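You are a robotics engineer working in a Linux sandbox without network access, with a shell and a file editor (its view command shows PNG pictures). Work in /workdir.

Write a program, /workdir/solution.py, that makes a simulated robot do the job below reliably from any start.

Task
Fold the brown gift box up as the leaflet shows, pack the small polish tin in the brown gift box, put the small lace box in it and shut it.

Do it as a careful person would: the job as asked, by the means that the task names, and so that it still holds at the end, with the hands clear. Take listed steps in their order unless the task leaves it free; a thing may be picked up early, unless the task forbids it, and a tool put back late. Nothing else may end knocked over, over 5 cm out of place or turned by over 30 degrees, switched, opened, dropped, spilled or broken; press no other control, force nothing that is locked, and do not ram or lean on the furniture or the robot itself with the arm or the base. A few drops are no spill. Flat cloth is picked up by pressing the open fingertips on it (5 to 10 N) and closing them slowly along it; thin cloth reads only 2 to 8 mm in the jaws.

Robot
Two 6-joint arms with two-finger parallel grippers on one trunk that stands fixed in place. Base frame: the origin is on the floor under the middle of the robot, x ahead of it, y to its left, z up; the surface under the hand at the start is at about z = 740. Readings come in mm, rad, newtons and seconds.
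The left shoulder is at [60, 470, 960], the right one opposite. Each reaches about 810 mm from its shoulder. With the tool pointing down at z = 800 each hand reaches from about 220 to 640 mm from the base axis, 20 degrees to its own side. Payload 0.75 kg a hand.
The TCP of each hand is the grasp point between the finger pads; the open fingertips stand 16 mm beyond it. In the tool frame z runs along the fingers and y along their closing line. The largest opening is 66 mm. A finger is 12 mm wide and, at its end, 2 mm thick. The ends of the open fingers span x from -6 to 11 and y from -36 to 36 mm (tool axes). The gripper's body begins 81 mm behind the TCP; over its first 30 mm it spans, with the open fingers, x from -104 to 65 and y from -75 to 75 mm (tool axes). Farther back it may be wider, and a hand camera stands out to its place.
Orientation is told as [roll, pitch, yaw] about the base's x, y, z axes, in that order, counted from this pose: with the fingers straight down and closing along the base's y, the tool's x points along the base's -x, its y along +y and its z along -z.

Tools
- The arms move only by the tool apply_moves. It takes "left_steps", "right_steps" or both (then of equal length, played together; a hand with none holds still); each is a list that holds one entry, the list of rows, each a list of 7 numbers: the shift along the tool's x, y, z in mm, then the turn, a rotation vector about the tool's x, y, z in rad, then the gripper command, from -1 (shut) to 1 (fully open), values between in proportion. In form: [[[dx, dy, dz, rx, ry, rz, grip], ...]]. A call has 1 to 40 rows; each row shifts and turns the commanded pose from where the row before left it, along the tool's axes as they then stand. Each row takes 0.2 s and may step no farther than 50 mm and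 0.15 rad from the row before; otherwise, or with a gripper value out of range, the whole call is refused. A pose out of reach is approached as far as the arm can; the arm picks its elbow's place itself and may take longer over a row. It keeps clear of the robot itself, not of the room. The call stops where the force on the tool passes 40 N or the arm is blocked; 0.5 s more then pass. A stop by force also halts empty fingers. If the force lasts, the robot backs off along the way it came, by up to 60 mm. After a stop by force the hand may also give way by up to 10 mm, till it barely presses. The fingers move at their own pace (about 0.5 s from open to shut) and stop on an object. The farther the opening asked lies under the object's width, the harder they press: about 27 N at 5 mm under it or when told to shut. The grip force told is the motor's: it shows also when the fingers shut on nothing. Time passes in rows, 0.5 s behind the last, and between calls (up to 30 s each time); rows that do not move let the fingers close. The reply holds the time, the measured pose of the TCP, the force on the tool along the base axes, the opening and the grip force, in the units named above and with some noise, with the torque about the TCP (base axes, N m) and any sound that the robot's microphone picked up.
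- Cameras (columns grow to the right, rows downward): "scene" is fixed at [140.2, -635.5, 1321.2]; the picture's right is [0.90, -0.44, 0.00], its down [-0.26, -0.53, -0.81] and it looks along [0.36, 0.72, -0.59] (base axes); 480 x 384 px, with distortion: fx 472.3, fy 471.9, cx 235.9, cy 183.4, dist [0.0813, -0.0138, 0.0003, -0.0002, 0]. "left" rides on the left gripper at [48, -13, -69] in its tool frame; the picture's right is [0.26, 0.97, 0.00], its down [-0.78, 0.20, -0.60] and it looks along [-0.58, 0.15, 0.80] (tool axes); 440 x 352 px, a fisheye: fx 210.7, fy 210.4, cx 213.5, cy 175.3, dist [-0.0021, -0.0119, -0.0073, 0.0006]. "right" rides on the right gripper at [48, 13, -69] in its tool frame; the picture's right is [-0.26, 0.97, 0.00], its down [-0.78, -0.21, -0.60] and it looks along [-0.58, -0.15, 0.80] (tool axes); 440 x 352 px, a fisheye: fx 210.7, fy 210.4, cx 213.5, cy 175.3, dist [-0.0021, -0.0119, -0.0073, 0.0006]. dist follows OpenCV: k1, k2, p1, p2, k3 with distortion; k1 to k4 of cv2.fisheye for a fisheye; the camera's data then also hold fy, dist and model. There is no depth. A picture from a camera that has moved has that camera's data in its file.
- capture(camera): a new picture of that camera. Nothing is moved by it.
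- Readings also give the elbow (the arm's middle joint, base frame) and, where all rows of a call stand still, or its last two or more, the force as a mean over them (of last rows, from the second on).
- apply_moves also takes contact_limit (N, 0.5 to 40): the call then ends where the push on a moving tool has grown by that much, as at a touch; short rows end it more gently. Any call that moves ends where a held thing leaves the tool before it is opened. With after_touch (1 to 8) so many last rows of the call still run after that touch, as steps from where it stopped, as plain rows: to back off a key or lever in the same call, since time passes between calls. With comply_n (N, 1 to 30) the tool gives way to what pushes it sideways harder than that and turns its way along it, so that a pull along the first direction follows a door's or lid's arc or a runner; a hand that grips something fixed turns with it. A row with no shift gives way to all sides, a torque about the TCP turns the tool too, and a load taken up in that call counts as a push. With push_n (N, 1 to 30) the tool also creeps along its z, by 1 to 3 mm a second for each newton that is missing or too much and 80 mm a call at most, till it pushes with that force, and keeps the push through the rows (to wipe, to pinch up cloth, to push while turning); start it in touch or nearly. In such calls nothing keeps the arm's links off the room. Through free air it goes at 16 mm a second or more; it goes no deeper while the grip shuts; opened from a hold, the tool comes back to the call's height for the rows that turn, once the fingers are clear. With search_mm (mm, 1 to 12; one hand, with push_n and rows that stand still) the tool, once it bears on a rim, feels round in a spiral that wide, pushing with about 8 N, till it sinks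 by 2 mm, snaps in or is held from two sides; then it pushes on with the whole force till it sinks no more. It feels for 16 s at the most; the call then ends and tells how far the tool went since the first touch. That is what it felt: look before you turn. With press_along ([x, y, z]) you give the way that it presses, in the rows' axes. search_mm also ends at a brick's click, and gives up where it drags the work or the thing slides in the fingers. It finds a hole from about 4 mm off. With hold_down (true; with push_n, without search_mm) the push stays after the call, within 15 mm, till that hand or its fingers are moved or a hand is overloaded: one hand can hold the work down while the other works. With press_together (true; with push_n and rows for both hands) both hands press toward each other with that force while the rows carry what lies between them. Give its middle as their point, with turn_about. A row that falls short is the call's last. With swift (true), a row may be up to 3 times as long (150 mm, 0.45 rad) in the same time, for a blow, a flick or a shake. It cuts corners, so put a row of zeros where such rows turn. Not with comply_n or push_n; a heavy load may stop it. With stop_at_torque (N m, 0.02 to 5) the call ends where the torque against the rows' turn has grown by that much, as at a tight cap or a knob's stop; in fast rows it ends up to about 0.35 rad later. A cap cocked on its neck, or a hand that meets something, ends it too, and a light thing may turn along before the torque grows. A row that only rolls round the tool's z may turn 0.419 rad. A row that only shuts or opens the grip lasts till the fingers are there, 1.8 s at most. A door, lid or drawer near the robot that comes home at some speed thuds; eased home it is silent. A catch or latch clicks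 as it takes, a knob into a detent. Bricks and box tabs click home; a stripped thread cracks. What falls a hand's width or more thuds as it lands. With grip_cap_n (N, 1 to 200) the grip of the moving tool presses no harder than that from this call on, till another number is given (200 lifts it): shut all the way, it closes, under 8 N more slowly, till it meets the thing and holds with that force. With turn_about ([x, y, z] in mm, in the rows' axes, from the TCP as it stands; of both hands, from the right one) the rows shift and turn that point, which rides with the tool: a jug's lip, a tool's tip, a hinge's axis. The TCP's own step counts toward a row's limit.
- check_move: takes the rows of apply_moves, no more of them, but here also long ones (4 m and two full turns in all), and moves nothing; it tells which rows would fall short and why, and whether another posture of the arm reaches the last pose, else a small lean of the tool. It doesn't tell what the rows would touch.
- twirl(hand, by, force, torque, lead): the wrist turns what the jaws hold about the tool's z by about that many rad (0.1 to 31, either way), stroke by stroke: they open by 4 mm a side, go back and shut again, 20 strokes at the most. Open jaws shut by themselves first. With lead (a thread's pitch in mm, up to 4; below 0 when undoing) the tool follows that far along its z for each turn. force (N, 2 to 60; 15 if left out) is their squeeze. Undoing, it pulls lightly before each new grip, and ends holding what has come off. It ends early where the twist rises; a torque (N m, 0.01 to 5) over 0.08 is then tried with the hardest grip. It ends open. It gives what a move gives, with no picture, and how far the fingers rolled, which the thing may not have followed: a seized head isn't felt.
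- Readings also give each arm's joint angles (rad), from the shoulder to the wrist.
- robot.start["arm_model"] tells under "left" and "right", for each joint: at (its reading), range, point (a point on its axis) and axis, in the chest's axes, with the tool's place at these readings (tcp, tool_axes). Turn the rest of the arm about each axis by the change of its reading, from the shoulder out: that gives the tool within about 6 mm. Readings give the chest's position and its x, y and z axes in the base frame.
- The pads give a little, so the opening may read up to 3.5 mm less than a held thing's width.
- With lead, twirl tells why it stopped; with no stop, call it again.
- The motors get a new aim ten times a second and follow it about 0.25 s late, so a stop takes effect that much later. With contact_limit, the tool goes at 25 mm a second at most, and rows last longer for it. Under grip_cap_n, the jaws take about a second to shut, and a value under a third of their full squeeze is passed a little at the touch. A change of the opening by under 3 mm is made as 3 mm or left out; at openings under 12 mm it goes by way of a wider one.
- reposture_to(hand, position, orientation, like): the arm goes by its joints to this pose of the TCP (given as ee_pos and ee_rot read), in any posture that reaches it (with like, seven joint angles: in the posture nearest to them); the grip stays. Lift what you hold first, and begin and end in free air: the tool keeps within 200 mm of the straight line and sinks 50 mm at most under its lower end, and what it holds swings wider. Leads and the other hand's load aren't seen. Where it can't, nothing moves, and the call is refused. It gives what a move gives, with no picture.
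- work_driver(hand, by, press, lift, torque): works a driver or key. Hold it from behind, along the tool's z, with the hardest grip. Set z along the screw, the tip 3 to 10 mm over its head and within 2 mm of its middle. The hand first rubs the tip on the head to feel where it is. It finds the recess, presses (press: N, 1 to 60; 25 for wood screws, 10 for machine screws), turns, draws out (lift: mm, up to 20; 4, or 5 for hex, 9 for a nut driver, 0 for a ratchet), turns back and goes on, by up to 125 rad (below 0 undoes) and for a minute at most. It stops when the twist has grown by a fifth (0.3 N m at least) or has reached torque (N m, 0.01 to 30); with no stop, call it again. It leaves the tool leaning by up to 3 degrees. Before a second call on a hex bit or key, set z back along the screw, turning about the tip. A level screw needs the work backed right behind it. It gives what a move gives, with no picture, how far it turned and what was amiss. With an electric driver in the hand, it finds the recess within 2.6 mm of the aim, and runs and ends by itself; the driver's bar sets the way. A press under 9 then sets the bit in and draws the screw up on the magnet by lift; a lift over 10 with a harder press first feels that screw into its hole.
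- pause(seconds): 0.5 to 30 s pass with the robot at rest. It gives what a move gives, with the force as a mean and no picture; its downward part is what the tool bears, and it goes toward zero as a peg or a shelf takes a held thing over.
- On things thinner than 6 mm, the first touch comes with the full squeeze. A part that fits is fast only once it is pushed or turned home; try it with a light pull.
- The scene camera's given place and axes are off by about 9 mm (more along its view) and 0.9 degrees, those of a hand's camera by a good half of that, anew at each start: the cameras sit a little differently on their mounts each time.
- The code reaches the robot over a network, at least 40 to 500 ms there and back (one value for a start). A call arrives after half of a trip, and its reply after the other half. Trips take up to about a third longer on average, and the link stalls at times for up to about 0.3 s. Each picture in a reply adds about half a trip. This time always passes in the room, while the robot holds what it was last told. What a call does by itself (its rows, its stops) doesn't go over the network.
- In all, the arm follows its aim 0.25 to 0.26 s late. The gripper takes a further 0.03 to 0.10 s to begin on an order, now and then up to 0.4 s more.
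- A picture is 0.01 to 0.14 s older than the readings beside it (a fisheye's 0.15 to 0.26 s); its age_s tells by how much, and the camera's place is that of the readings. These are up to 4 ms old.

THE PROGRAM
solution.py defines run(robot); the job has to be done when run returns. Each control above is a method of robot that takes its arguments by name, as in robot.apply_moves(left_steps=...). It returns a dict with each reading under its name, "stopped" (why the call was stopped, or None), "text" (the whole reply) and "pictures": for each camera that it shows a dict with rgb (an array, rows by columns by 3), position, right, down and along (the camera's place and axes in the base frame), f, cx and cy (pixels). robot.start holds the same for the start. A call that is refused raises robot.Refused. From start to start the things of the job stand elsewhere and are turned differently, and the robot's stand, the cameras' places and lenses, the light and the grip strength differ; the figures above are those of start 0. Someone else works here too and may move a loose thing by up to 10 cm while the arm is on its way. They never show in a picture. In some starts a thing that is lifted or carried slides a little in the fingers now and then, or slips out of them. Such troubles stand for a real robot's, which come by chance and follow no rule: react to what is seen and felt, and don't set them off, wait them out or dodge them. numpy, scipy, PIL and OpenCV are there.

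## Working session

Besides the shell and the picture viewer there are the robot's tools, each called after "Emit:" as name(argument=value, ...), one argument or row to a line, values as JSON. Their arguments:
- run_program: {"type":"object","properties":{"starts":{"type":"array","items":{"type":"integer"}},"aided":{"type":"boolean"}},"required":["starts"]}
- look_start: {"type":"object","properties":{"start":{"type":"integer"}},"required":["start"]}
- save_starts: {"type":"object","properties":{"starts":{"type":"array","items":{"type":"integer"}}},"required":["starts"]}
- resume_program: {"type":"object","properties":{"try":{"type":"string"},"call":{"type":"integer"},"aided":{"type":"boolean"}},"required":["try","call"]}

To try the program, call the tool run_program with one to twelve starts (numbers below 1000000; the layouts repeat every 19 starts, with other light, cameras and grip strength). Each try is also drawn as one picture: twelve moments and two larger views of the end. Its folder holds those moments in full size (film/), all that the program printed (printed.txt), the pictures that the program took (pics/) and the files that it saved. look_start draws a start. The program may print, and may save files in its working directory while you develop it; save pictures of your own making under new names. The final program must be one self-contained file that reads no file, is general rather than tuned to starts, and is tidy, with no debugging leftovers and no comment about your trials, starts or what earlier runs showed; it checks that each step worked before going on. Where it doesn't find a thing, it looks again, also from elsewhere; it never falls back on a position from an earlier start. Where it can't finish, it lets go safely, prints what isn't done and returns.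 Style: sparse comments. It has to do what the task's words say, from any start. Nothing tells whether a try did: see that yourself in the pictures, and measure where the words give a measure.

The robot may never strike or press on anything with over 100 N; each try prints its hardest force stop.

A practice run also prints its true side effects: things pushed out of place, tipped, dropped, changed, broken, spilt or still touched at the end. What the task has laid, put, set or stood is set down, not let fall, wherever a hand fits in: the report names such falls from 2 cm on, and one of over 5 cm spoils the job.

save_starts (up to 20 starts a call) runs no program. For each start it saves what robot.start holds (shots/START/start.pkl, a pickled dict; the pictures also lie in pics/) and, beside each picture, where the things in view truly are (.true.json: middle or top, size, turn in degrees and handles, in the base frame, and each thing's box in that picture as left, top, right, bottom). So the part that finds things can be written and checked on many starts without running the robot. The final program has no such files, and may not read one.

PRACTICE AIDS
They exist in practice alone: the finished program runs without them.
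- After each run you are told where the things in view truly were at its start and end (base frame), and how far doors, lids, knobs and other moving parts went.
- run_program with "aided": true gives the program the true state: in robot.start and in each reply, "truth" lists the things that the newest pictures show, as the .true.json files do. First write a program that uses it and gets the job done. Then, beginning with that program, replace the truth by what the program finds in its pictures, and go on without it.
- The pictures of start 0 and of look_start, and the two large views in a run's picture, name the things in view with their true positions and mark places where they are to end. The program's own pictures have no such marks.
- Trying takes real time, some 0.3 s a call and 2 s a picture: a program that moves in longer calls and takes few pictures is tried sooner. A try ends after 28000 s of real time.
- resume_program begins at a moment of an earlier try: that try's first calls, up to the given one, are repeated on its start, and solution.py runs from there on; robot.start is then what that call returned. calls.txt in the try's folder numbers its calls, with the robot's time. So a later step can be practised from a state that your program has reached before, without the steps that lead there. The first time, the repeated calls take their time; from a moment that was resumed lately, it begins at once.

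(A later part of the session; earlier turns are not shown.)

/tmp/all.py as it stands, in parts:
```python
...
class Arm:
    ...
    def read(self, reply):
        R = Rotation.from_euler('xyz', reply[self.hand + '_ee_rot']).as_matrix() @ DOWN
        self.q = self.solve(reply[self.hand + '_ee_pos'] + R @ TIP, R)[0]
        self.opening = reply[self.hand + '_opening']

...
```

```bash
cd /workdir; awk '/shutting the box/{f=1} f' runs/072_start124/log.txt | cut -c1-200 | head -90
```

```text
== shutting the box call 405 t=0 cpu=203
405 do shut right 1.3 | 
413 half -1.0 Le[-3  2 -2] | bw=91 lid=58 lfe=90
415 scores 618 | #76 d(-1 3 1.1) wt:97/87 rs:94/90 rlw:104/100 | rfe=95 lfe=93
422 tucked Re[ 3 -2  2] | lid=60 lf=136 rfe=90 lfe=90
423 down Re[ 2 -1  3] | lid=63 lf=133
424 down Le[ 2  4 -2] Re[ 3 -1  2] | lid=66
425 down Le[ 2  4 -1] Re[ 3 -1  3] | lid=71
426 down Le[ 3  2 -1] Re[ 3 -2  3] | lid=76 lf=125
428 out Re[ 4  1 -1] | bw=87 lid=84 lf=92 rbe=90 lfe=93
434 fit 2 () 0.62 2269 428.0 | #78 d(-3 -1 0.4) wt:98/87 bw:78/51 lid:4/48 lf:94/76 rlw:104/100 | x=422 y=81 yaw=158 bw=51 lid=48 lf=76
440 fit 4 () 0.79 5247 1591.0 | #80 d(-3 -0 0.4) wt:98/87 | 
440 do shut right 1.3 | 
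448 half -5.0 Le[-5 -1 -3] Re[ 1 -4 17] | bw=91 lid=51 rbe=92 lfe=90 lbe=91
450 scores 1079 | #81 d(-2 2 0.2) wt:98/87 lf:62/76 lbe:88/92 | rfe=93 lfe=93
455 tucked Le[-1  4  0] Re[ 1 -8 17] | y=84 lf=146 rfe=90 lfe=90
456 down Le[2 6 0] Re[ 1 -7 18] | lf=137
457 down Le[1 6 0] Re[ 1 -8 18] | lid=54
458 down Le[ 2  6 -2] Re[ 1 -8 18] | lid=59 lf=132
459 down Le[ 3  6 -1] Re[ 1 -9 18] | lid=65
460 bear Le[ 3  6 -1] Re[ 1 -6 18] | bw=87 lid=69 lf=126
461 bear Le[ 4  6 -1] Re[ 1 -5 18] | 
463 out Re[ 1 -1 16] | z=-4 rock=4 lid=76 lf=81 rbe=89
469 fit 2 () 0.82 2449 806.0 | #83 d(-2 -0 0.3) wt:97/87 rfe:94/90 | y=88 z=-0 rock=-0 bw=51 lid=48 lfe=94
475 fit 4 () 0.80 5393 1699.0 | #85 d(-3 -0 0.4) wt:97/87 rfe:94/90 | 
475 do shut right 1.2 Re[ 3  2 -1] | 
482 half -2.0 Le[-6  1 -1] | bw=88 lid=62 lfe=90
484 scores 453 | #86 d(-1 4 0.3) wt:97/87 lf:62/81 | rfe=94 lfe=94
491 tucked Re[ 2 -4  3] | x=428 y=93 bw=83 lid=66 lf=141 rfe=90 lfe=90
492 down Le[-1  4  0] Re[ 2 -3  4] | 
493 down Le[ 0  4 -1] Re[ 2 -3  4] | lid=70
494 down Le[ 0  4 -2] Re[ 2 -4  5] | lf=138
495 down Le[ 1  4 -3] Re[ 2 -5  7] | lid=74 lf=134
496 bear Le[ 1  3 -4] Re[ 2 -2  5] | bw=86 lid=79 lf=131
497 bear Le[ 1  1 -6] | x=425 y=89 lid=82 lf=127
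499 out Le[-3  1  2] Re[  5   7 -13] | x=422 y=84 lid=96 lf=89 rfe=94 lfe=94
505 fit 2 () 0.82 2168 692.0 | #88 d(-3 -1 0.4) wt:98/87 rfe:94/90 | x=425 y=89 bw=52 lid=56 lf=83 rfe=90
511 fit 4 () 0.79 4963 1472.0 | #90 d(-4 0 0.4) wt:97/87 rfe:94/90 | 
511 do shut right 1.2 | 
517 half -4.0 Le[-6 -2 -1] | x=428 bw=84 lid=68 rbe=91 lfe=90 lbe=91
519 scores 444 | #91 d(-5 3 0.2) wt:97/86 bw:90/84 lid:62/69 lf:62/82 rbe:87/91 | rfe=94 lfe=94
526 tucked Le[-2  3  2] Re[ 1 -3  2] | x=430 lf=143 rfe=90 lfe=90
527 down Re[ 2 -2  4] | lf=140
528 down Le[ 1  4 -2] Re[ 1 -2  5] | 
529 down Le[ 2  3 -2] Re[ 1 -3  6] | bw=88 lf=138
530 down Le[ 3  4 -3] Re[ 2 -5  9] | bw=90 lf=135
531 bear Le[ 3  3 -4] Re[ 2 -2  6] | bw=86 lid=79 lf=132
532 bear Le[ 4  1 -6] Re[ 2 -1  3] | z=-2 rock=3 lid=84 lf=128
534 out Le[-3  1  3] Re[  5   7 -11] | x=422 y=83 z=-0 rock=0 lid=96 lf=99 rfe=94 lfe=94
540 fit 2 () 0.79 2399 696.0 | #93 d(-2 -1 0.3) wt:97/86 rfe:95/90 | x=425 y=88 bw=52 lid=58 lf=83 rfe=90
546 fit 4 () 0.76 4956 1321.0 | #95 d(-3 -0 0.4) wt:97/86 rfe:95/90 | 
546 do shut right 1.2 Le[ 3 -3 -2] Re[ 1  3 -1] | 
553 half -3.0 Le[-7 -1  2] | x=427 bw=84 lid=68 rbe=92 lfe=90 lbe=91
555 scores 515 | #96 d(-3 3 0.3) wt:97/86 bw:90/84 lid:61/68 lf:62/83 rbe:87/91 | rfe=95 lfe=95
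562 tucked Le[0 4 3] Re[ 2 -4  3] | x=430 y=93 lf=146 rfe=90 lfe=90
563 down Le[1 4 0] Re[ 2 -2  4] | lf=143
564 down Le[1 4 0] Re[ 2 -3  4] | 
565 down Le[1 4 0] Re[ 2 -3  6] | lid=72 lf=138
566 down Le[ 1  4 -2] Re[ 2 -3  8] | lid=76 lf=133
567 bear Le[ 2  4 -2] Re[ 2 -2  6] | lid=79
568 bear Le[ 2  3 -4] Re[ 3 -1  4] | 
570 out Re[  6   8 -12] | x=421 y=82 lid=96 lf=97 rfe=95 lfe=95
576 fit 2 () 0.79 2341 646.0 | #98 d(-2 -1 0.2) wt:97/86 rfe:96/90 | x=426 y=91 bw=52 lid=58 lf=85 rfe=90
582 fit 4 () 0.77 4866 1256.0 | #100 d(-3 -0 0.4) wt:97/86 rfe:97/90 | 
582 search 2 None 2.5 | 
582 do shut right 1.2 | 
588 half -3.0 Le[-4 -1  0] | x=428 bw=84 lid=68 rbe=92 lfe=90 lbe=91
590 scores 420 | #101 d(-4 3 -0.1) wt:97/86 bw:90/84 lid:61/69 lf:62/84 | rfe=97 lfe=96
597 tucked Re[ 1 -3  2] | x=431 y=94 lf=144 rfe=90 lfe=90
598 down Le[1 4 0] Re[ 1 -1  3] | lf=142
599 down Le[ 2  4 -1] Re[ 1 -1  4] | lid=71
600 down Le[ 2  3 -2] Re[ 2 -2  5] | bw=86 lf=137
601 down Le[ 3  4 -2] Re[ 2 -2  7] | lid=76 lf=132
602 bear Le[ 3  3 -3] Re[ 2 -1  5] | lid=80 lf=130
603 bear Le[ 4  2 -5] Re[3 1 2] | y=91 lid=83 lf=127
605 out Re[ 4  6 -4] | x=425 y=86 lid=88 lf=114 rfe=97 lfe=96
611 fit 2 () 0.78 2391 666.0 | #103 d(-2 -0 -0.2) wt:96/86 rfe:98/90 | x=427 y=92 bw=52 lid=58 lf=85 rfe=90
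617 fit 4 () 0.76 5095 1307.0 | #105 d(-2 -0 0.2) wt:96/86 rfe:97/90 | 
617 search 2 None 2.6 Le[ 0 -4  1] | 
617 do shut right 1.2 Le[ 0 -4  1] | 
623 half -4.0 Le[-5 -2 -1] | y=94 bw=84 lid=68 lfe=90 lbe=91
625 scores 512 | #106 d(-2 2 0.5) wt:96/86 bw:90/84 lid:63/69 lf:62/85 llw:96/100 | rfe=97 lfe=96
631 tucked Le[1 5 1] Re[ 1 -4  3] | x=431 y=97 lf=144 rfe=90 lfe=90
632 down Le[1 4 0] Re[ 1 -1  3] | lf=140
633 down Re[ 1 -1  4] | lid=71
634 down Re[ 1 -2  6] | bw=87 lf=137
635 down Le[ 2  3 -2] Re[ 2 -3  8] | lf=133
636 bear Le[ 3  2 -3] Re[ 2 -1  5] | bw=86 lid=80 lf=130
637 bear Le[ 3  3 -4] Re[ 5  6 -9] | x=424 y=89 lid=95 lf=95
639 out Le[-1 -1  4] Re[  6   7 -11] | rfe=97 lfe=96
```

```bash
cd /workdir; cat > tuckdata.py <<'EOF'
import re,glob,sys
for run in sys.argv[1:]:
  for d in sorted(glob.glob(f'runs/{run}_*')):
    L=open(d+'/log.txt').read().split('\n'); st={}; on=False; out=[]; n=0
    for l in L:
        if 'shutting the box' in l: on=True
        parts=l.split('|')
        if len(parts)<2: continue
        for k,v in re.findall(r'(\w+)=(-?\d+)',parts[-1]): st[k]=int(v)
        if not on: continue
        w=l.split()
        def e(h):
            m=re.search(h+r'e\[\s*(-?\d+)\s+(-?\d+)\s+(-?\d+)',l); return f'{m[2]},{m[3]}' if m else '.'
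        if w[1]=='do':
            n+=1; out.append(f'\n   {w[2][:2]}{w[3][0]} f{st.get("lf")}' if n>1 else f'{w[3][0]} f{st.get("lf")}')
        if w[1]=='half': out.append(f'h{st["bw"]+st["lid"]}')
        if w[1]=='scores':
            m=re.search(r'd\((.*?)\)',l); m2=re.search(r' lid:(\d+)/(\d+)',l); out.append(f'[{m2[1]+"/"+m2[2] if m2 else ""}]')
        if w[1]=='tucked': out.append(f'T {st["bw"]}+{st["lid"]}:{st["lf"]} L{e("L")} R{e("R")}')
        if w[1]=='down': out.append(f'{st["bw"]+st["lid"]}:{st["lf"]}')
        if w[1] in('out','front'): out.append(f'{w[1][0].upper()} {st["bw"]+st["lid"]}:{st["lf"]}')
        if w[1]=='fit' and w[2]=='2': out.append(f'=> {st["bw"]+st["lid"]}:{st["lf"]}')
    if out: print(d[5:].replace('_start',' '),' '.join(out[:34]))
EOF
python3 tuckdata.py 067 070 071 072
```

```text
067 28 r f61 h149 T 84+66:122 L. R0,1 155:125 161:114 170:92 O 170:92 F 176:87 => 179:85
067 29 r f61 h146 T 91+55:130 L. R-5,3 153:130 159:130 164:127 O 168:94 F 168:94 => 181:87
067 31 r f53 h151 T 88+63:130 L2,-6 R-1,1 156:130 161:130 167:120 O 170:93 F 170:93 => 181:87
067 65 => 51:70 l f70 h147 T 91+56:131 L. R. 151:131 157:131 164:124 O 171:96 F 171:96 => 171:92 
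   lar f92 => 181:86
067 73 => 48:61 r f61 h149 T 91+56:137 L3,-3 R-3,0 154:137 158:137 161:134 O 168:93 F 168:93 => 175:90 
   lar f90 => 175:90 
   lar f90 => 175:90
067 84 => 52:65 l f65 h147 T 91+56:132 L-4,1 R. 153:130 161:130 166:125 O 172:95 F 172:95 => 174:91 
   lar f91 => 180:86
067 92 => 46:58 r f58 h153 T 85+73:66 L-3,5 R2,-7 165:62 167:62 167:62 O 167:62 F 167:62 => 104:21 
   shr f21 h155 T 84+77:26 L4,5 R2,-7 166:26 173:26 173:26 O 173:18 F 173:10 => 107:-3 
   shr f-3 h153 T 84+77:0 L3,5 R0,-5 166:0 170:0 175:0 O 180:0 F 180:0 => 108:-3 
   shr f-3 h150 T 85+77:0 L9,3 R1,-4 167:0 167:0 167:0
070 100 => 48:62 r f62 h146 T 91+55:133 L. R-2,0 151:135 157:135 164:130 O 170:95 F 183:87 => 175:90 
   lal f90 => 181:86
070 101 r f63 h148 T 91+57:128 L2,-3 R-1,-2 153:128 159:128 165:121 O 168:93 F 180:86 => 180:86
070 102 => 49:58 r f58 h145 T 91+56:119 L2,-3 R. 152:117 159:109 167:93 O 167:93 F 180:86 => 180:86
070 104 => 48:52 r f52 h146 T 86+62:134 L10,-2 R. 150:134 145:135 155:139 O 177:89 F 182:85 => 182:85
070 105 => 48:54 r f54 h147 T 84+67:112 L-3,2 R. 154:120 159:120 167:92 O 167:92 F 177:87 => 177:87
070 106 r f62 h146 T 91+58:131 L. R-6,5 153:131 158:131 163:125 O 179:84 F 179:84 => 179:84
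070 107 => 47:61 r f61 h149 T 91+60:125 L3,-3 R-2,3 156:130 161:130 166:130 O 181:86 F 181:86 => 181:86
070 108 => 45:52 r f52 h147 T 84+67:103 L. R. 155:108 162:93 167:93 O 167:93 F 178:86 => 178:86
070 109 => 45:58 r f58 h148 T 85+64:114 L. R. 157:108 164:93 169:93 O 169:93 F 179:86 => 179:86
070 110 => 46:53 r f53 h143 T 88+55:120 L. R. 148:125 156:125 164:117 O 166:93 F 181:87 => 181:87
070 112 => 46:51 r f51 h144 T 84+65:112 L-3,-3 R. 153:120 159:112 167:92 O 167:92 F 178:86 => 178:86
070 113 => 48:50 r f50 h144 T 91+53:121 L5,0 R0,-6 145:121 147:121 150:117 O 170:58 F 175:26 => 108:-4 => 108:-4 
   shr f-4 h147 T 86+79:2 L4,2 R0,-3 169:2 171:2 174:2 O 174:2 F 178:-7 => 108:-3 
   shr f-3 h150 T 84+66:-29 L10,-2 R-1,-2 152:-29 156:-35 162:-47 O 165:-26 F 180:-129 => 110:-64 
   shr f-64 h150 T 84+64:-64 L11,0 R-4,2 156:-64 159:-64
071 114 r f56 h151 [] T 91+60:56 L10,6 R-2,-1 153:56 161:56 169:56 O 172:52 [] => 100:52 => 100:52 => 100:52 
   shr f52 h152 [56/65] T 84+68:106 L-4,4 R-3,2 156:111 163:93 169:93 O 169:93 [81/86] F 177:87 => 177:87
071 115 => 50:62 r f62 h150 [] T 91+54:62 L10,1 R-5,2 151:62 159:62 167:62 O 172:52 [79/85] => 100:49 
   shr f49 h153 [61/66] T 84+69:118 L2,-2 R. 157:118 164:104 170:91 O 170:91 [] => 170:91 
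   lal f91 => 178:86
071 116 r f50 h146 [] T 91+51:50 L9,-1 R. 148:50 155:50 164:50 O 173:50 [] => 98:50 => 98:50 => 98:50 
   shr f50 h151 [60/67] T 84+67:106 L. R. 159:83 159:83 167:56 O 169:50 [79/85] => 102:50 
   shr f50 h153 [62/70] T 84+69:117 L. R-4,2 158:103 165:93 170:93 O 170:93 [83/87] F 176:87 => 176:87
071 117 r f56 h146 [] T 91+55:128 L. R. 152:119 157:115 164:103 O 167:93 [91/83] => 167:93 
   lal f93 => 177:86
071 118 => 46:58 r f58 h149 [] T 84+67:110 L. R. 156:102 160:91 161:97 O 162:91 [73/77] => 96:61 => 96:61 => 96:61 
   shr f61 h151 [60/67] T 84+67:113 L. R. 157:109 163:93 169:93 O 169:93 [91/86] => 169:93 
   lar f93 => 179:85
071 119 r f54 h151 [] T 86+68:117 L2,-6 R0,-9 162:101 168:93 171:93 O 174:90 [] => 174:90 
   lal f90 => 181:85
071 120 r f54 h149 [] T 91+58:128 L. R-4,4 154:124 162:113 170:93 O 170:93 [91/84] => 170:93 
   lal f93 => 181:86
071 121 r f54 h145 [] T 83+66:97 L-1,4 R-1,-3 156:94 159:84 161:88 O 171:55 [] => 98:55 => 98:55 => 98:55 
   shr f55 h151 [55/67] T 84+67:102 L. R-1,-1 159:83 159:80 162:80 O 172:53 [79/84] => 102:53 
   shr f53 h152 [60/68] T 84+68:106 L. R0,-2 160:78 166:61 171:55 O 171:51 [79/84] => 102:51 
   shr f51 h152
072 123 r f61 h150 [] T 91+59:146 L4,1 R-4,2 150:142 150:142 157:139 162:134 O 181:85 => 106:80 
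   shr f80 h147 [61/56] T 91+50:142 L7,4 R-9,17 141:142 145:139 150:139 157:134 O 166:82 => 106:82 
   shr f82 h150 [] T 84+65:143 L4,4 R. 149:143 149:143 156:138 162:134 O 182:84 => 109:84 
   shr f84 h156 [64/71] T 85+71:141 L. R-3,0
072 124 r f57 h149 [] T 91+60:136 L. R-2,2 154:133 157:133 162:133 167:125 O 171:92 => 99:76 
   shr f76 h142 [] T 91+51:146 L4,0 R-8,17 142:137 145:137 150:132 156:132 O 163:81 => 99:81 
   shr f81 h150 [] T 83+66:141 L. R-4,3 149:141 153:141 153:138 157:134 O 182:89 => 108:83 
   shr f83 h152 [62/69] T 84+68:143 L3,2 R-3,2
072 125 => 53:51 r f51 h150 [] T 87+64:107 L. R-4,0 154:104 157:100 160:92 161:97 O 162:92 => 94:58 => 94:58 
   shr f58 h152 [60/66] T 86+66:137 L. R. 152:140 156:140 157:137 160:132 O 181:84 => 172:91 
   lal f91 F 172:91 => 179:87
072 126 r f51 h148 [] T 87+64:102 L. R. 154:102 161:94 162:91 160:93 O 162:86 => 94:56 => 94:56 
   shr f56 h151 [60/67] T 84+67:126 L-2,-1 R-3,3 151:126 155:126 159:126 168:92 O 171:92 => 171:92 
   lal f92 F 171:92 => 177:87
072 127 => 47:53 r f53 h148 [] T 88+63:131 L. R-2,4 151:131 154:131 159:131 166:120 O 181:85 => 181:85 
   lal f85 F 181:85 => 181:85
072 128 => 48:52 r f52 h149 [] T 87+64:136 L. R. 151:136 153:136 159:134 166:122 O 172:92 => 99:78 
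   shr f78 h153 [62/69] T 84+69:138 L3,-2 R. 153:138 153:138 156:136 159:132 O 181:84 => 171:92 
   lal f92 F 171:92 => 179:87
072 129 r f52 h143 [] T 83+64:117 L. R-1,2 147:120 151:120 157:115 164:94 O 164:94 => 164:94 
   lar f94 F 164:94 => 176:87
072 131 => 47:54 r f54 h147 [] T 84+67:127 L-1,-3 R. 151:130 154:130 158:127 164:116 O 167:92 => 167:92 
   lar f92 F 167:92 => 179:84
072 132 r f58 h147 [] T 88+58:133 L. R-3,3 150:123 153:123 159:114 166:93 O 166:93 => 166:93 
   lar f93 F 166:93 => 176:88
072 133 r f54 h148 [] T 91+60:138 L3,-11 R-3,-1 151:131 157:128 163:124 169:118 O 170:92 => 170:92 
   lal f90 F 170:90 => 178:88
```

```bash
cd /workdir; cat ed.py; grep -n "def cheapest" -A18 src/*.py; sed -n 560,605p src/d_see.py; cat src/f_pack.py
```

```text
"""edit helpers"""
class F:
    def __init__(s,n): s.n='/workdir/src/'+n.removesuffix('.py')+'.py' if '/' not in n else n; s.s=open(s.n).read()
    def rep(s,a,b,new):
        i=s.s.index(a); j=s.s.index(b,i) if b else len(s.s); s.s=s.s[:i]+new+s.s[j:]; return s
    def sub(s,a,b):
        assert s.s.count(a)==1,(a,s.s.count(a)); s.s=s.s.replace(a,b); return s
    def save(s): open(s.n,'w').write(s.s)
src/d_see.py:542:    def cheapest(planner, *options):
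src/d_see.py-543-        """The hand whose plan costs less, and that plan."""
src/d_see.py-544-        plans = []
src/d_see.py-545-        for hand, *choice in itertools.product(HANDS, *options):
src/d_see.py-546-            with contextlib.suppress(Blocked):
src/d_see.py-547-                plans.append((hand, planner(hand, *choice)))
src/d_see.py-548-        if not plans:
src/d_see.py-549-            raise Blocked('neither hand gets there')
src/d_see.py-550-        return min(plans, key=lambda item: item[1]['cost'])
src/d_see.py-551-
src/d_see.py-552-    def locate(self, name, near, views=()):
src/d_see.py-553-        """Looks over the table, nearest places first, till one picture is beyond doubt or two from different sides agree."""
src/d_see.py-554-        views, checked = list(views), []
src/d_see.py-555-        targets = sorted(grid((330, 480), range(-630, 451, 180), [TABLE]), key=lambda p: norm(p - near))
src/d_see.py-556-        targets = [p for p in [near, *targets] if inside(self.rims, p) > -60]
src/d_see.py-557-        while len(checked) < 12:
src/d_see.py-558-            place, S, scores = near, None, np.zeros(1)
src/d_see.py-559-            if views:
src/d_see.py-560-                ruled_out = [p for p in checked if sum(norm(p - other) < 30 for other in checked) > 1]
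                ruled_out = [p for p in checked if sum(norm(p - other) < 30 for other in checked) > 1]
                place, S, scores = find_thing(views, name, near, 420, self.leaflet + self.box.blocks(['base']), self.rims, ruled_out)
                self.note('locate', name, place, np.sort(scores)[-3:].round(2).tolist())  # dev
            sights = [unit(place - view.p) for view, score in zip(views, scores) if score > .5]
            plain = any(score > .8 and norm(place - view.p) < 400 for view, score in zip(views, scores))
            if plain or np.sum(scores > .72) > 1 and any(a @ b < .97 for a in sights for b in sights):
                self.things[name] = self.grounded(place), S
                return
            with contextlib.suppress(Blocked):
                if scores.max() > (.55 if targets else .3):
                    checked.append(place)
                    views.append(self.peer(place, 240, sights))
                elif targets:
                    near = targets.pop(0)
                    views.append(self.peer(near, 290))
                else:
                    break
        raise Trouble(f'the {name} is nowhere to be seen')

    def grounded(self, places):
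        local = (places - self.box.at([0, 0, 0])) @ self.box.axes()
        return places * [1, 1, 0] + (TABLE + CARD * (abs(local[..., :2]) < (86, 66)).all(-1))[..., None] * UP

    def home(self, *hands, aside=0):
        """The hands go to where their cameras see the box; one that is hemmed in waits for the other."""
        centre, queue = self.box.at([0, 30, 0]), list(hands)
        for turns, hand in enumerate(queue):
            span = (centre - self.arm[hand].shoulder) * [1, 1, 0]
            c = grid(np.array([0, 12, -12, 24, -24]) + aside * np.sign(span[1]), (22, 32), (0, 40, 80, 130), (0, 50))
            Rs = aim(deg(np.arctan2(span[1], span[0])) + c[:, 0], c[:, 1])
            ps = centre + Rs[:, :, 1] @ turn(2, rad(90)).T * (170 + c[:, 2:3]) + (220 + c[:, 3:]) * UP
            liking = abs(c[:, 0] - c[0, 0]) / 12 + (c[:, 1] - 22) / 8 + c[:, 2] / 30 + c[:, 3] / 40
            try:
                i, _ = self.choose(hand, ps[:, None], Rs, WIDE, liking, self.box.blocks(), self.balls_of(OTHER[hand]))
                self.travel(hand, ps[i], Rs[i], WIDE, self.box.blocks(), rest=1)
            except Blocked:
                if turns or len(hands) < 2:
                    raise
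                queue.append(hand)

    def fit(self, views, guesses, loose, *wide):
        box = max((track(views, guess, loose, *wide) for guess in guesses),
                  key=lambda box: support(views, box, 1) - sum(min(abs(box[k] - self.box[k]) * .7, 10) for k in loose))
        self.note('fit', len(views), wide, '%.2f %d' % agreement(views, box), support(views, box, 1).round(), box=box)  # dev
        return box, agreement(views, box)[0]



# The width that the jaws take, their squeeze, and in the box: the distance from its middle and the tool's spin.
WARES = {'tin': (54, 12, 37, 0), 'lace box': (42, 6, 31, 90)}
GRIP_HEIGHT, CARRY_HEIGHT = 5, 70


def lifted(p):
    return p * [1, 1, 0] + (TABLE + CARRY_HEIGHT) * UP


class Packer(Folder):
    def packed(self, name):
        """Whether the thing lies on the box's floor, clear of where the lid's wings and flap go."""
        place, S = self.things[name]
        rim = SHAPES[name][0] @ S.T
        local = (place + np.r_[rim, -rim] - self.box.at([0, 3, 0])) @ self.box.axes()
        return (abs(local[:, :2]) < (70, 50)).all()

    def berths(self, name):
        """Places in the box for a thing: x, y and the tool's spin in the box's frame, and a liking."""
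        x, spin = WARES[name][2:]
        taken = [self.box.axes()[:, 0] @ (self.things[k][0] - self.box.at([0, 0, 0])) for k in self.things if k != name and self.packed(k)]
        return grid([-x * np.sign(taken[0])] if taken else (-x, x), [3], (spin, spin + 180), [0])

    def lay_bys(self, name):
        """Free places on the table, well away from where the arms work together, in the same form."""
        c = grid(range(-400, 401, 10), range(-400, 521, 10), range(0, 180, 30))
        places = self.box.at(c * [1, 1, 0])
        reach = np.min([norm((places - arm.shoulder)[:, :2], axis=1) for arm in self.arm.values()], 0)
        away = norm(places - onto_table(self.rims, MIDDLE, 70), axis=1)
        c, places, reach, away = (a[(abs(reach - 440) < 250) & (away > 230) & (inside(self.rims, places) > 20)] for a in (c, places, reach, away))
        rim = np.einsum('nij,kj->nki', turn(2, rad(c[:, 2] + self.box['yaw'])), SHAPES[name][0][::2])
        rim = places[:, None] + np.concatenate([rim, -rim], 1)
        room = np.minimum(distance_to(self.box.blocks() + self.fixtures(name), rim), inside(self.rims, rim) + 8).min(1)
        liking = 6 * np.exp(-room / 15) + np.maximum(0, 450 - away) / 40 + np.maximum(0, reach - 450) / 60 + np.maximum(0, 260 - reach) / 20
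        order = [i for i in np.argsort(liking) if room[i] > 8]
        best = np.array(order)[np.sort(np.unique(c[order] // (40, 40, 60), axis=0, return_index=True)[1])[:40]]
        return np.r_[np.c_[c[best], liking[best]], np.c_[c[best] + (0, 0, 180), liking[best]]]

    def berth(self, x, y, spin, tilt):
        """The tips' place and the tool's axes for setting a thing down."""
        return self.grounded(self.box.at(np.stack([x, y, 0 * x], -1))) + GRIP_HEIGHT * UP, self.box.axes() @ aim(spin, tilt)

    def plan_carry(self, hand, name, berths, like=None):
        """The jaws come from above, and keep to the tool axes given as like if they can."""
        place, S = self.things[name]
        inward = norm(berths[0, :2]) < 60
        c = grid(range(0, 360, 20 if name == 'tin' else 180), range(-48, 49, 8), range(len(berths)), (0, -150, 150) if inward else [0])
        spin, tilt, (x, y, last, liking), bow = c[:, 0], c[:, 1], berths[c[:, 2].astype(int)].T, c[:, 3]
        start, grips = np.tile(place + GRIP_HEIGHT * UP, (len(c), 1)), S @ aim(spin, tilt)
        end, drops = self.berth(x, y, last, tilt)
        swing, t = wrap(rad(last + self.box['yaw'] - spin) - np.arctan2(S[1, 0], S[0, 0])), 1 - np.linspace(1, 0, 10) ** (1 + inward)
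        aside = np.cross(UP, end - start) * (bow / (norm(end - start, axis=1) + 1))[:, None]
        across = lifted(start[:, None] + (end - start)[:, None] * t[:, None] + aside[:, None] * (4 * t * (1 - t))[:, None])
        ways = np.concatenate([np.stack([hover(start, grips), start], 1), across, np.stack([end, hover(end, drops) + 10 * UP], 1)], 1)
        Rs = turn(2, swing[:, None] * np.r_[0, 0, t, 1, 1]) @ grips[:, None]
        widths = [WIDE] * 2 + [WARES[name][0] + 6] * 12
        liking = liking + abs(tilt) / 4 + abs(swing) / 2 + abs(bow) / 300 + (0 if like is None else 2 * norm(grips - like, axis=(1, 2)))
        if inward:
            liking += 9 * (distance_to(self.box.blocks(set(PANELS) - set(family('lid'))), across).min(1) < 52)
        i, cost = self.choose(hand, ways, Rs, widths, liking, self.box.blocks(['base']), without=name, jump=1)
        return dict(name=name, way=ways[i], Rs=Rs[i], berths=berths, berth=(x[i], y[i], last[i], tilt[i]), inward=inward, cost=cost)

    def spot(self, hand, name, near, reach):
        """Where one picture from close above shows the thing."""
        place, S, (score,) = find_thing([self.view(hand)], name, near, reach, self.box.blocks(['base']), self.rims)
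        self.note('spot', name, place, round(score, 2))  # dev
        if score < (.45 if norm(place - near) < 12 else .6):
            self.things[name] = near, S
            raise Trouble(f'the {name} is not where it was')
        self.things[name] = self.grounded(place), S

    def holds(self, hand, name):
        return -5 < self.arm[hand].opening - WARES[name][0] < 3

    def set_down(self, hand, name, p):
        self.move({hand: to(p + 12 * UP)}, 6)
        self.move({hand: to(p - UP)}, 2, rest=2)
        self.note('set down', self.arm[hand].opening)  # dev
        self.grip(hand, WARES[name][0] + 8, 4, grip_cap_n=200)
        self.move({hand: [to(p + 50 * UP), to(hover(p, self.arm[hand].goal()[1]) + 10 * UP, None, WIDE)]}, 8, rest=2)

    def put_back(self, hand, name, start, R):
        """After a carry that went wrong: the thing is set down where it came from, unless it is gone."""
        arm = self.arm[hand]
        for _ in range(3):
            self.pause(1)
            self.things[name] = self.grounded(arm.tip()[0]), self.things[name][1]
            if not self.holds(hand, name):
                return
            with contextlib.suppress(Trouble):
                self.move({hand: [to(lifted(arm.goal()[0])), to(lifted(start), R)]}, 8)
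                self.set_down(hand, name, start)
                self.things[name] = self.grounded(start), self.things[name][1]
                return

    def carry(self, hand, plan):
        name, arm = plan['name'], self.arm[hand]
        for _ in range(4):
            place, R = self.things[name][0], plan['Rs'][0]
            self.make_way(hand, plan['way'], plan['Rs'], WIDE, self.box.blocks())
            self.travel(hand, plan['way'][0], R, WIDE, self.box.blocks(), rest=2)
            self.spot(hand, name, place, 119)
            plan = self.plan_carry(hand, name, plan['berths'], R)
            if norm(self.things[name][0] - place) < 15 and norm(to_vec(plan['Rs'][0].T @ R)) < .5:
                break
        else:
            raise Trouble(f'the {name} does not stay put')
        start, R = plan['way'][1], plan['Rs'][1]
        self.make_way(hand, plan['way'], plan['Rs'], WIDE, self.box.blocks())
        self.move({hand: to(start + 28 * UP, R)}, 12, exact=True)
        self.move({hand: to(start)}, 4, rest=1)
        self.grip(hand, 0, 8, grip_cap_n=WARES[name][1])
        self.note('gripped', arm.opening)  # dev
        if not self.holds(hand, name):
            raise Trouble(f'the {name} is not in the jaws')
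        try:
            self.move({hand: [to(*pose) for pose in zip(plan['way'][2:-2], plan['Rs'][2:-2])]}, 10, rest=2)
            if plan['inward']:
                self.glance(*HANDS)
            end, turned = self.berth(*plan['berth'])
            self.move({hand: to(lifted(end), turned)}, 10, exact=True)
            if not self.holds(hand, name):
                raise Trouble(f'the {name} has slipped')
            self.set_down(hand, name, end)
        except Trouble:
            self.put_back(hand, name, start, R)
            raise
        self.spot(hand, name, self.grounded(end), 35)
```

```bash
cd /workdir; cut -c1-230 runs/072_start130/log.txt | grep -v "fit " | head -120
```

```text
== finding the things call 0 t=0 cpu=1
38 calibrated 16 (array([-0.5,  0.1, -0.1,  1.6,  1.9, -2.1]), array([ 1.8,  0.4, -5.8])) (array([ 0.7, -0.3, -0.1, -1.2,  3. , -2.6]), array([ 9. ,  5.8, -3. ])) Le[ 0  0 -4] | x=446 y=-213 yaw=123
38 locate lace box [532.6  59.7 740. ] [0.96, 0.98, 0.98] Le[ 0  0 -4] | #15 true [533.  60. 749.] yaw -125.0
38 locate tin [444.6   7.7 740. ] [0.63, 1.0, 1.0] Le[ 0  0 -4] | #15 true [449.   9. 749.] yaw -134.0
38 scene [ 641. -384.  746.] [-255, 184] 10 Le[ 0  0 -4] | 
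== making room call 38 t=151 cpu=55
38 tin right 3.1 [-200.  230.  120.   -8.] Le[ 0  0 -4] | 
41 spot tin [445.6   9.7 740. ] 0.98 | #16 true [449.   9. 749.] yaw -134.0
45 gripped 53.0 Re[-3  0 -3] | 
52 set down 53.0 | 
55 spot tin [ 354.2 -506.1  740. ] 1.0 | #17 true [ 362. -506.  749.] yaw -131.0
== raising the lid call 59 t=0 cpu=58
59 ease 39.9 Re[-25   0 -15] | 
59 push right [ 525. -160.] 15.7 Re[-25   0 -15] | 
64 table 0.8 Re[ 0 -4  2] | 
65 pushed | x=525 y=-144 yaw=126
71 ease 9.2 | 
71 push right [ 505. -126.] 7.0 | 
75 table 2.6 Le[1 0 5] Re[ 0 -1  4] | 
76 pushed Le[1 0 6] Re[6 1 1] | x=508 y=-118
82 ease 9.2 | 
82 push right [543. -90.] 5.1 | 
86 table 0.9 Le[ 0 -1  5] Re[-1 -3  2] | 
87 pushed Le[ 0 -1  6] | x=552 y=-88
93 ease 4.1 | 
93 do lift_lid right 2.5 | 
102 table 0.9 Le[ 6  2 -1] Re[0 3 2] | 
103 touch [1.1 0.4 1. ] Le[ 6  1 -1] | 
104 top Le[ 7 -2 -1] | x=550 y=-81 lid=52 lf=8
== folding up the left side call 110 t=0 cpu=105
110 search 44 [394. -68. 232.] 8.6 | 
110 shift right [477. -78. 173.] 2.4 | 
119 search 1 [394. -68. 232.] 3.0 | 
119 shift right [438. -76. 202.] 4.4 | 
128 search 183 [ 465. -132.   63.] 8.8 Re[-2 -3  4] | 
128 shift right [443. -92. 170.] 5.0 Re[-2 -3  4] | 
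132 TROUBLE the arm fell short Le[ 1 -1  6] | x=448 y=-94 yaw=172 lid=27 lf=24 right hand out of reach, approached as far as the arm can: row 25 (row 25: the arm would meet the robot's body; short by 6.0 mm and 0.017 rad)
142 search 1 [ 465. -132.   63.] 3.4 | 
142 shift right [ 449. -100.  134.] 2.5 | 
151 search 21 None 6.0 | 
151 do crease right 2.5 | 
164 held Re[1 0 5] | x=452 y=-96 rock=0 lid=16 rlw=-2 ls=26
170 top Le[ 4  0 -1] Re[-4 -2 11] | rlw=0 ls=143 lfe=-17 lbe=-17
== folding up the right side call 178 t=0 cpu=729
178 do crease left 1.6 | 
191 held Le[ 1 -2 -3] | rock=0 lid=15 rs=23
197 top Le[-2  2 10] | y=-100 rs=148 rfe=-31 rbe=-31
== making more room call 205 t=0 cpu=751
== folding in the right front ear call 205 t=0 cpu=752
205 search 23 [369. -93. 187.] 8.0 | 
205 shift right [369. -93. 187.] 0.1 | 
215 do fold_ear left 1.5 | 
222 top | rs=87 rfe=152 llw=0
== folding in the left back ear call 230 t=0 cpu=767
230 do fold_ear right 0.6 | 
237 top | rlw=-2 ls=86 lbe=154
== folding in the left front ear call 245 t=0 cpu=773
245 search 3 [424. -39. 215.] 5.2 | 
245 shift right [424. -39. 215.] 0.1 | 
254 do fold_ear left 2.1 | 
261 top | lfe=150
== folding in the right back ear call 269 t=0 cpu=782
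269 search 6 [419. -64. 203.] 5.3 | 
269 shift right [419. -64. 203.] 0.0 | 
278 do fold_ear right 0.9 Le[-4 -3 -2] | 
285 top | rs=87 rbe=154
== folding up the front wall call 293 t=0 cpu=796
293 do crease left 1.3 Le[-3 -2 -1] | 
306 held Re[ 4 -1  0] | y=-67 rock=0 fw=21 wt=8 iw=6 lid=16
309 top Re[4 0 0] | fw=83
== rolling the inner wall over call 317 t=0 cpu=813
317 search 98 [424. -39. 229.] 7.9 | 
317 shift right [424. -39. 229.] 0.0 | 
326 search 2 None 3.0 | 
326 do roll left 4.4 | 
334 over | fw=90 wt=71 iw=13
335 down Le[ 2 -2  6] Re[ 4 -1  0] | wt=98 iw=56
337 pinched 8.3 Re[5 1 0] | y=-44 wt=69 iw=111
337 rocked 8.3 Re[5 1 0] | 
338 level 8.2 Re[5 1 0] | 
341 TROUBLE the arm fell short Le[ 4 -1  2] | z=6 right hand out of reach, approached as far as the arm can: row 4 (row 4: the arm would meet the other arm; short by 6.0 mm and 0.0 rad)
358 search 69 [410. -70. 221.] 7.4 Le[ 2 -2  1] | 
358 shift right [410. -70. 221.] 0.0 Le[ 2 -2  1] | 
367 do roll left 3.9 Le[ 4 -2  1] | 
375 over Le[ 0 -3 -4] | 
376 down Le[ 1 10 30] | fw=88 wt=20 iw=91 rs=92 rfe=121
376 TROUBLE the inner wall does not go over Le[ 1 10 30] | 
392 search 51 None 6.9 | 
392 do roll left 4.1 | 
400 over | 
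401 down Le[ 2 10 32] | fw=88 wt=7 iw=100 lfe=130
401 TROUBLE the inner wall does not go over Le[ 2 10 32] | 
417 search 66 None 7.2 | 
417 do roll left 4.3 | 
423 over | 
424 down Le[ 2  9 25] | fw=85 wt=-4 iw=121 lfe=106
424 TROUBLE the inner wall does not go over Le[ 2  9 25] | 
440 INSIST it did not take | 
450 search 45 None 6.7 | 
450 do roll left 4.5 | 
458 over | fw=56 wt=29 iw=71
459 down Le[ 2  8 24] | fw=83 wt=-4 iw=123 lfe=102
459 TROUBLE the inner wall does not go over Le[ 2  8 24] | 
475 search 63 None 7.5 | 
475 do roll left 4.6 | 
482 over | 
483 down Le[ 2  9 24] | fw=86 wt=-5 iw=123 lfe=104
483 TROUBLE the inner wall does not go over Le[ 2  9 24] | 
499 search 107 None 7.8 | 
499 do roll left 4.8 | 
507 over | fw=57 wt=28 iw=78
508 down Le[ 2 -4  0] | fw=69 wt=14 iw=88
510 pinched 40.5 Le[ 2 -3  0] | 
514 rocked 40.5 Le[2 0 5] | fw=63 wt=4
515 waited 40.5 Le[3 0 5] | 
516 TROUBLE out of the left arm's reach Le[3 0 5] | 
531 search 68 [392. -79. 228.] 7.5 | 
531 shift right [392. -79. 228.] 0.0 | 
540 search 40 None 4.0 Le[ 5 -3  1] | 
540 do roll left 5.4 Le[ 5 -3  1] | 
```

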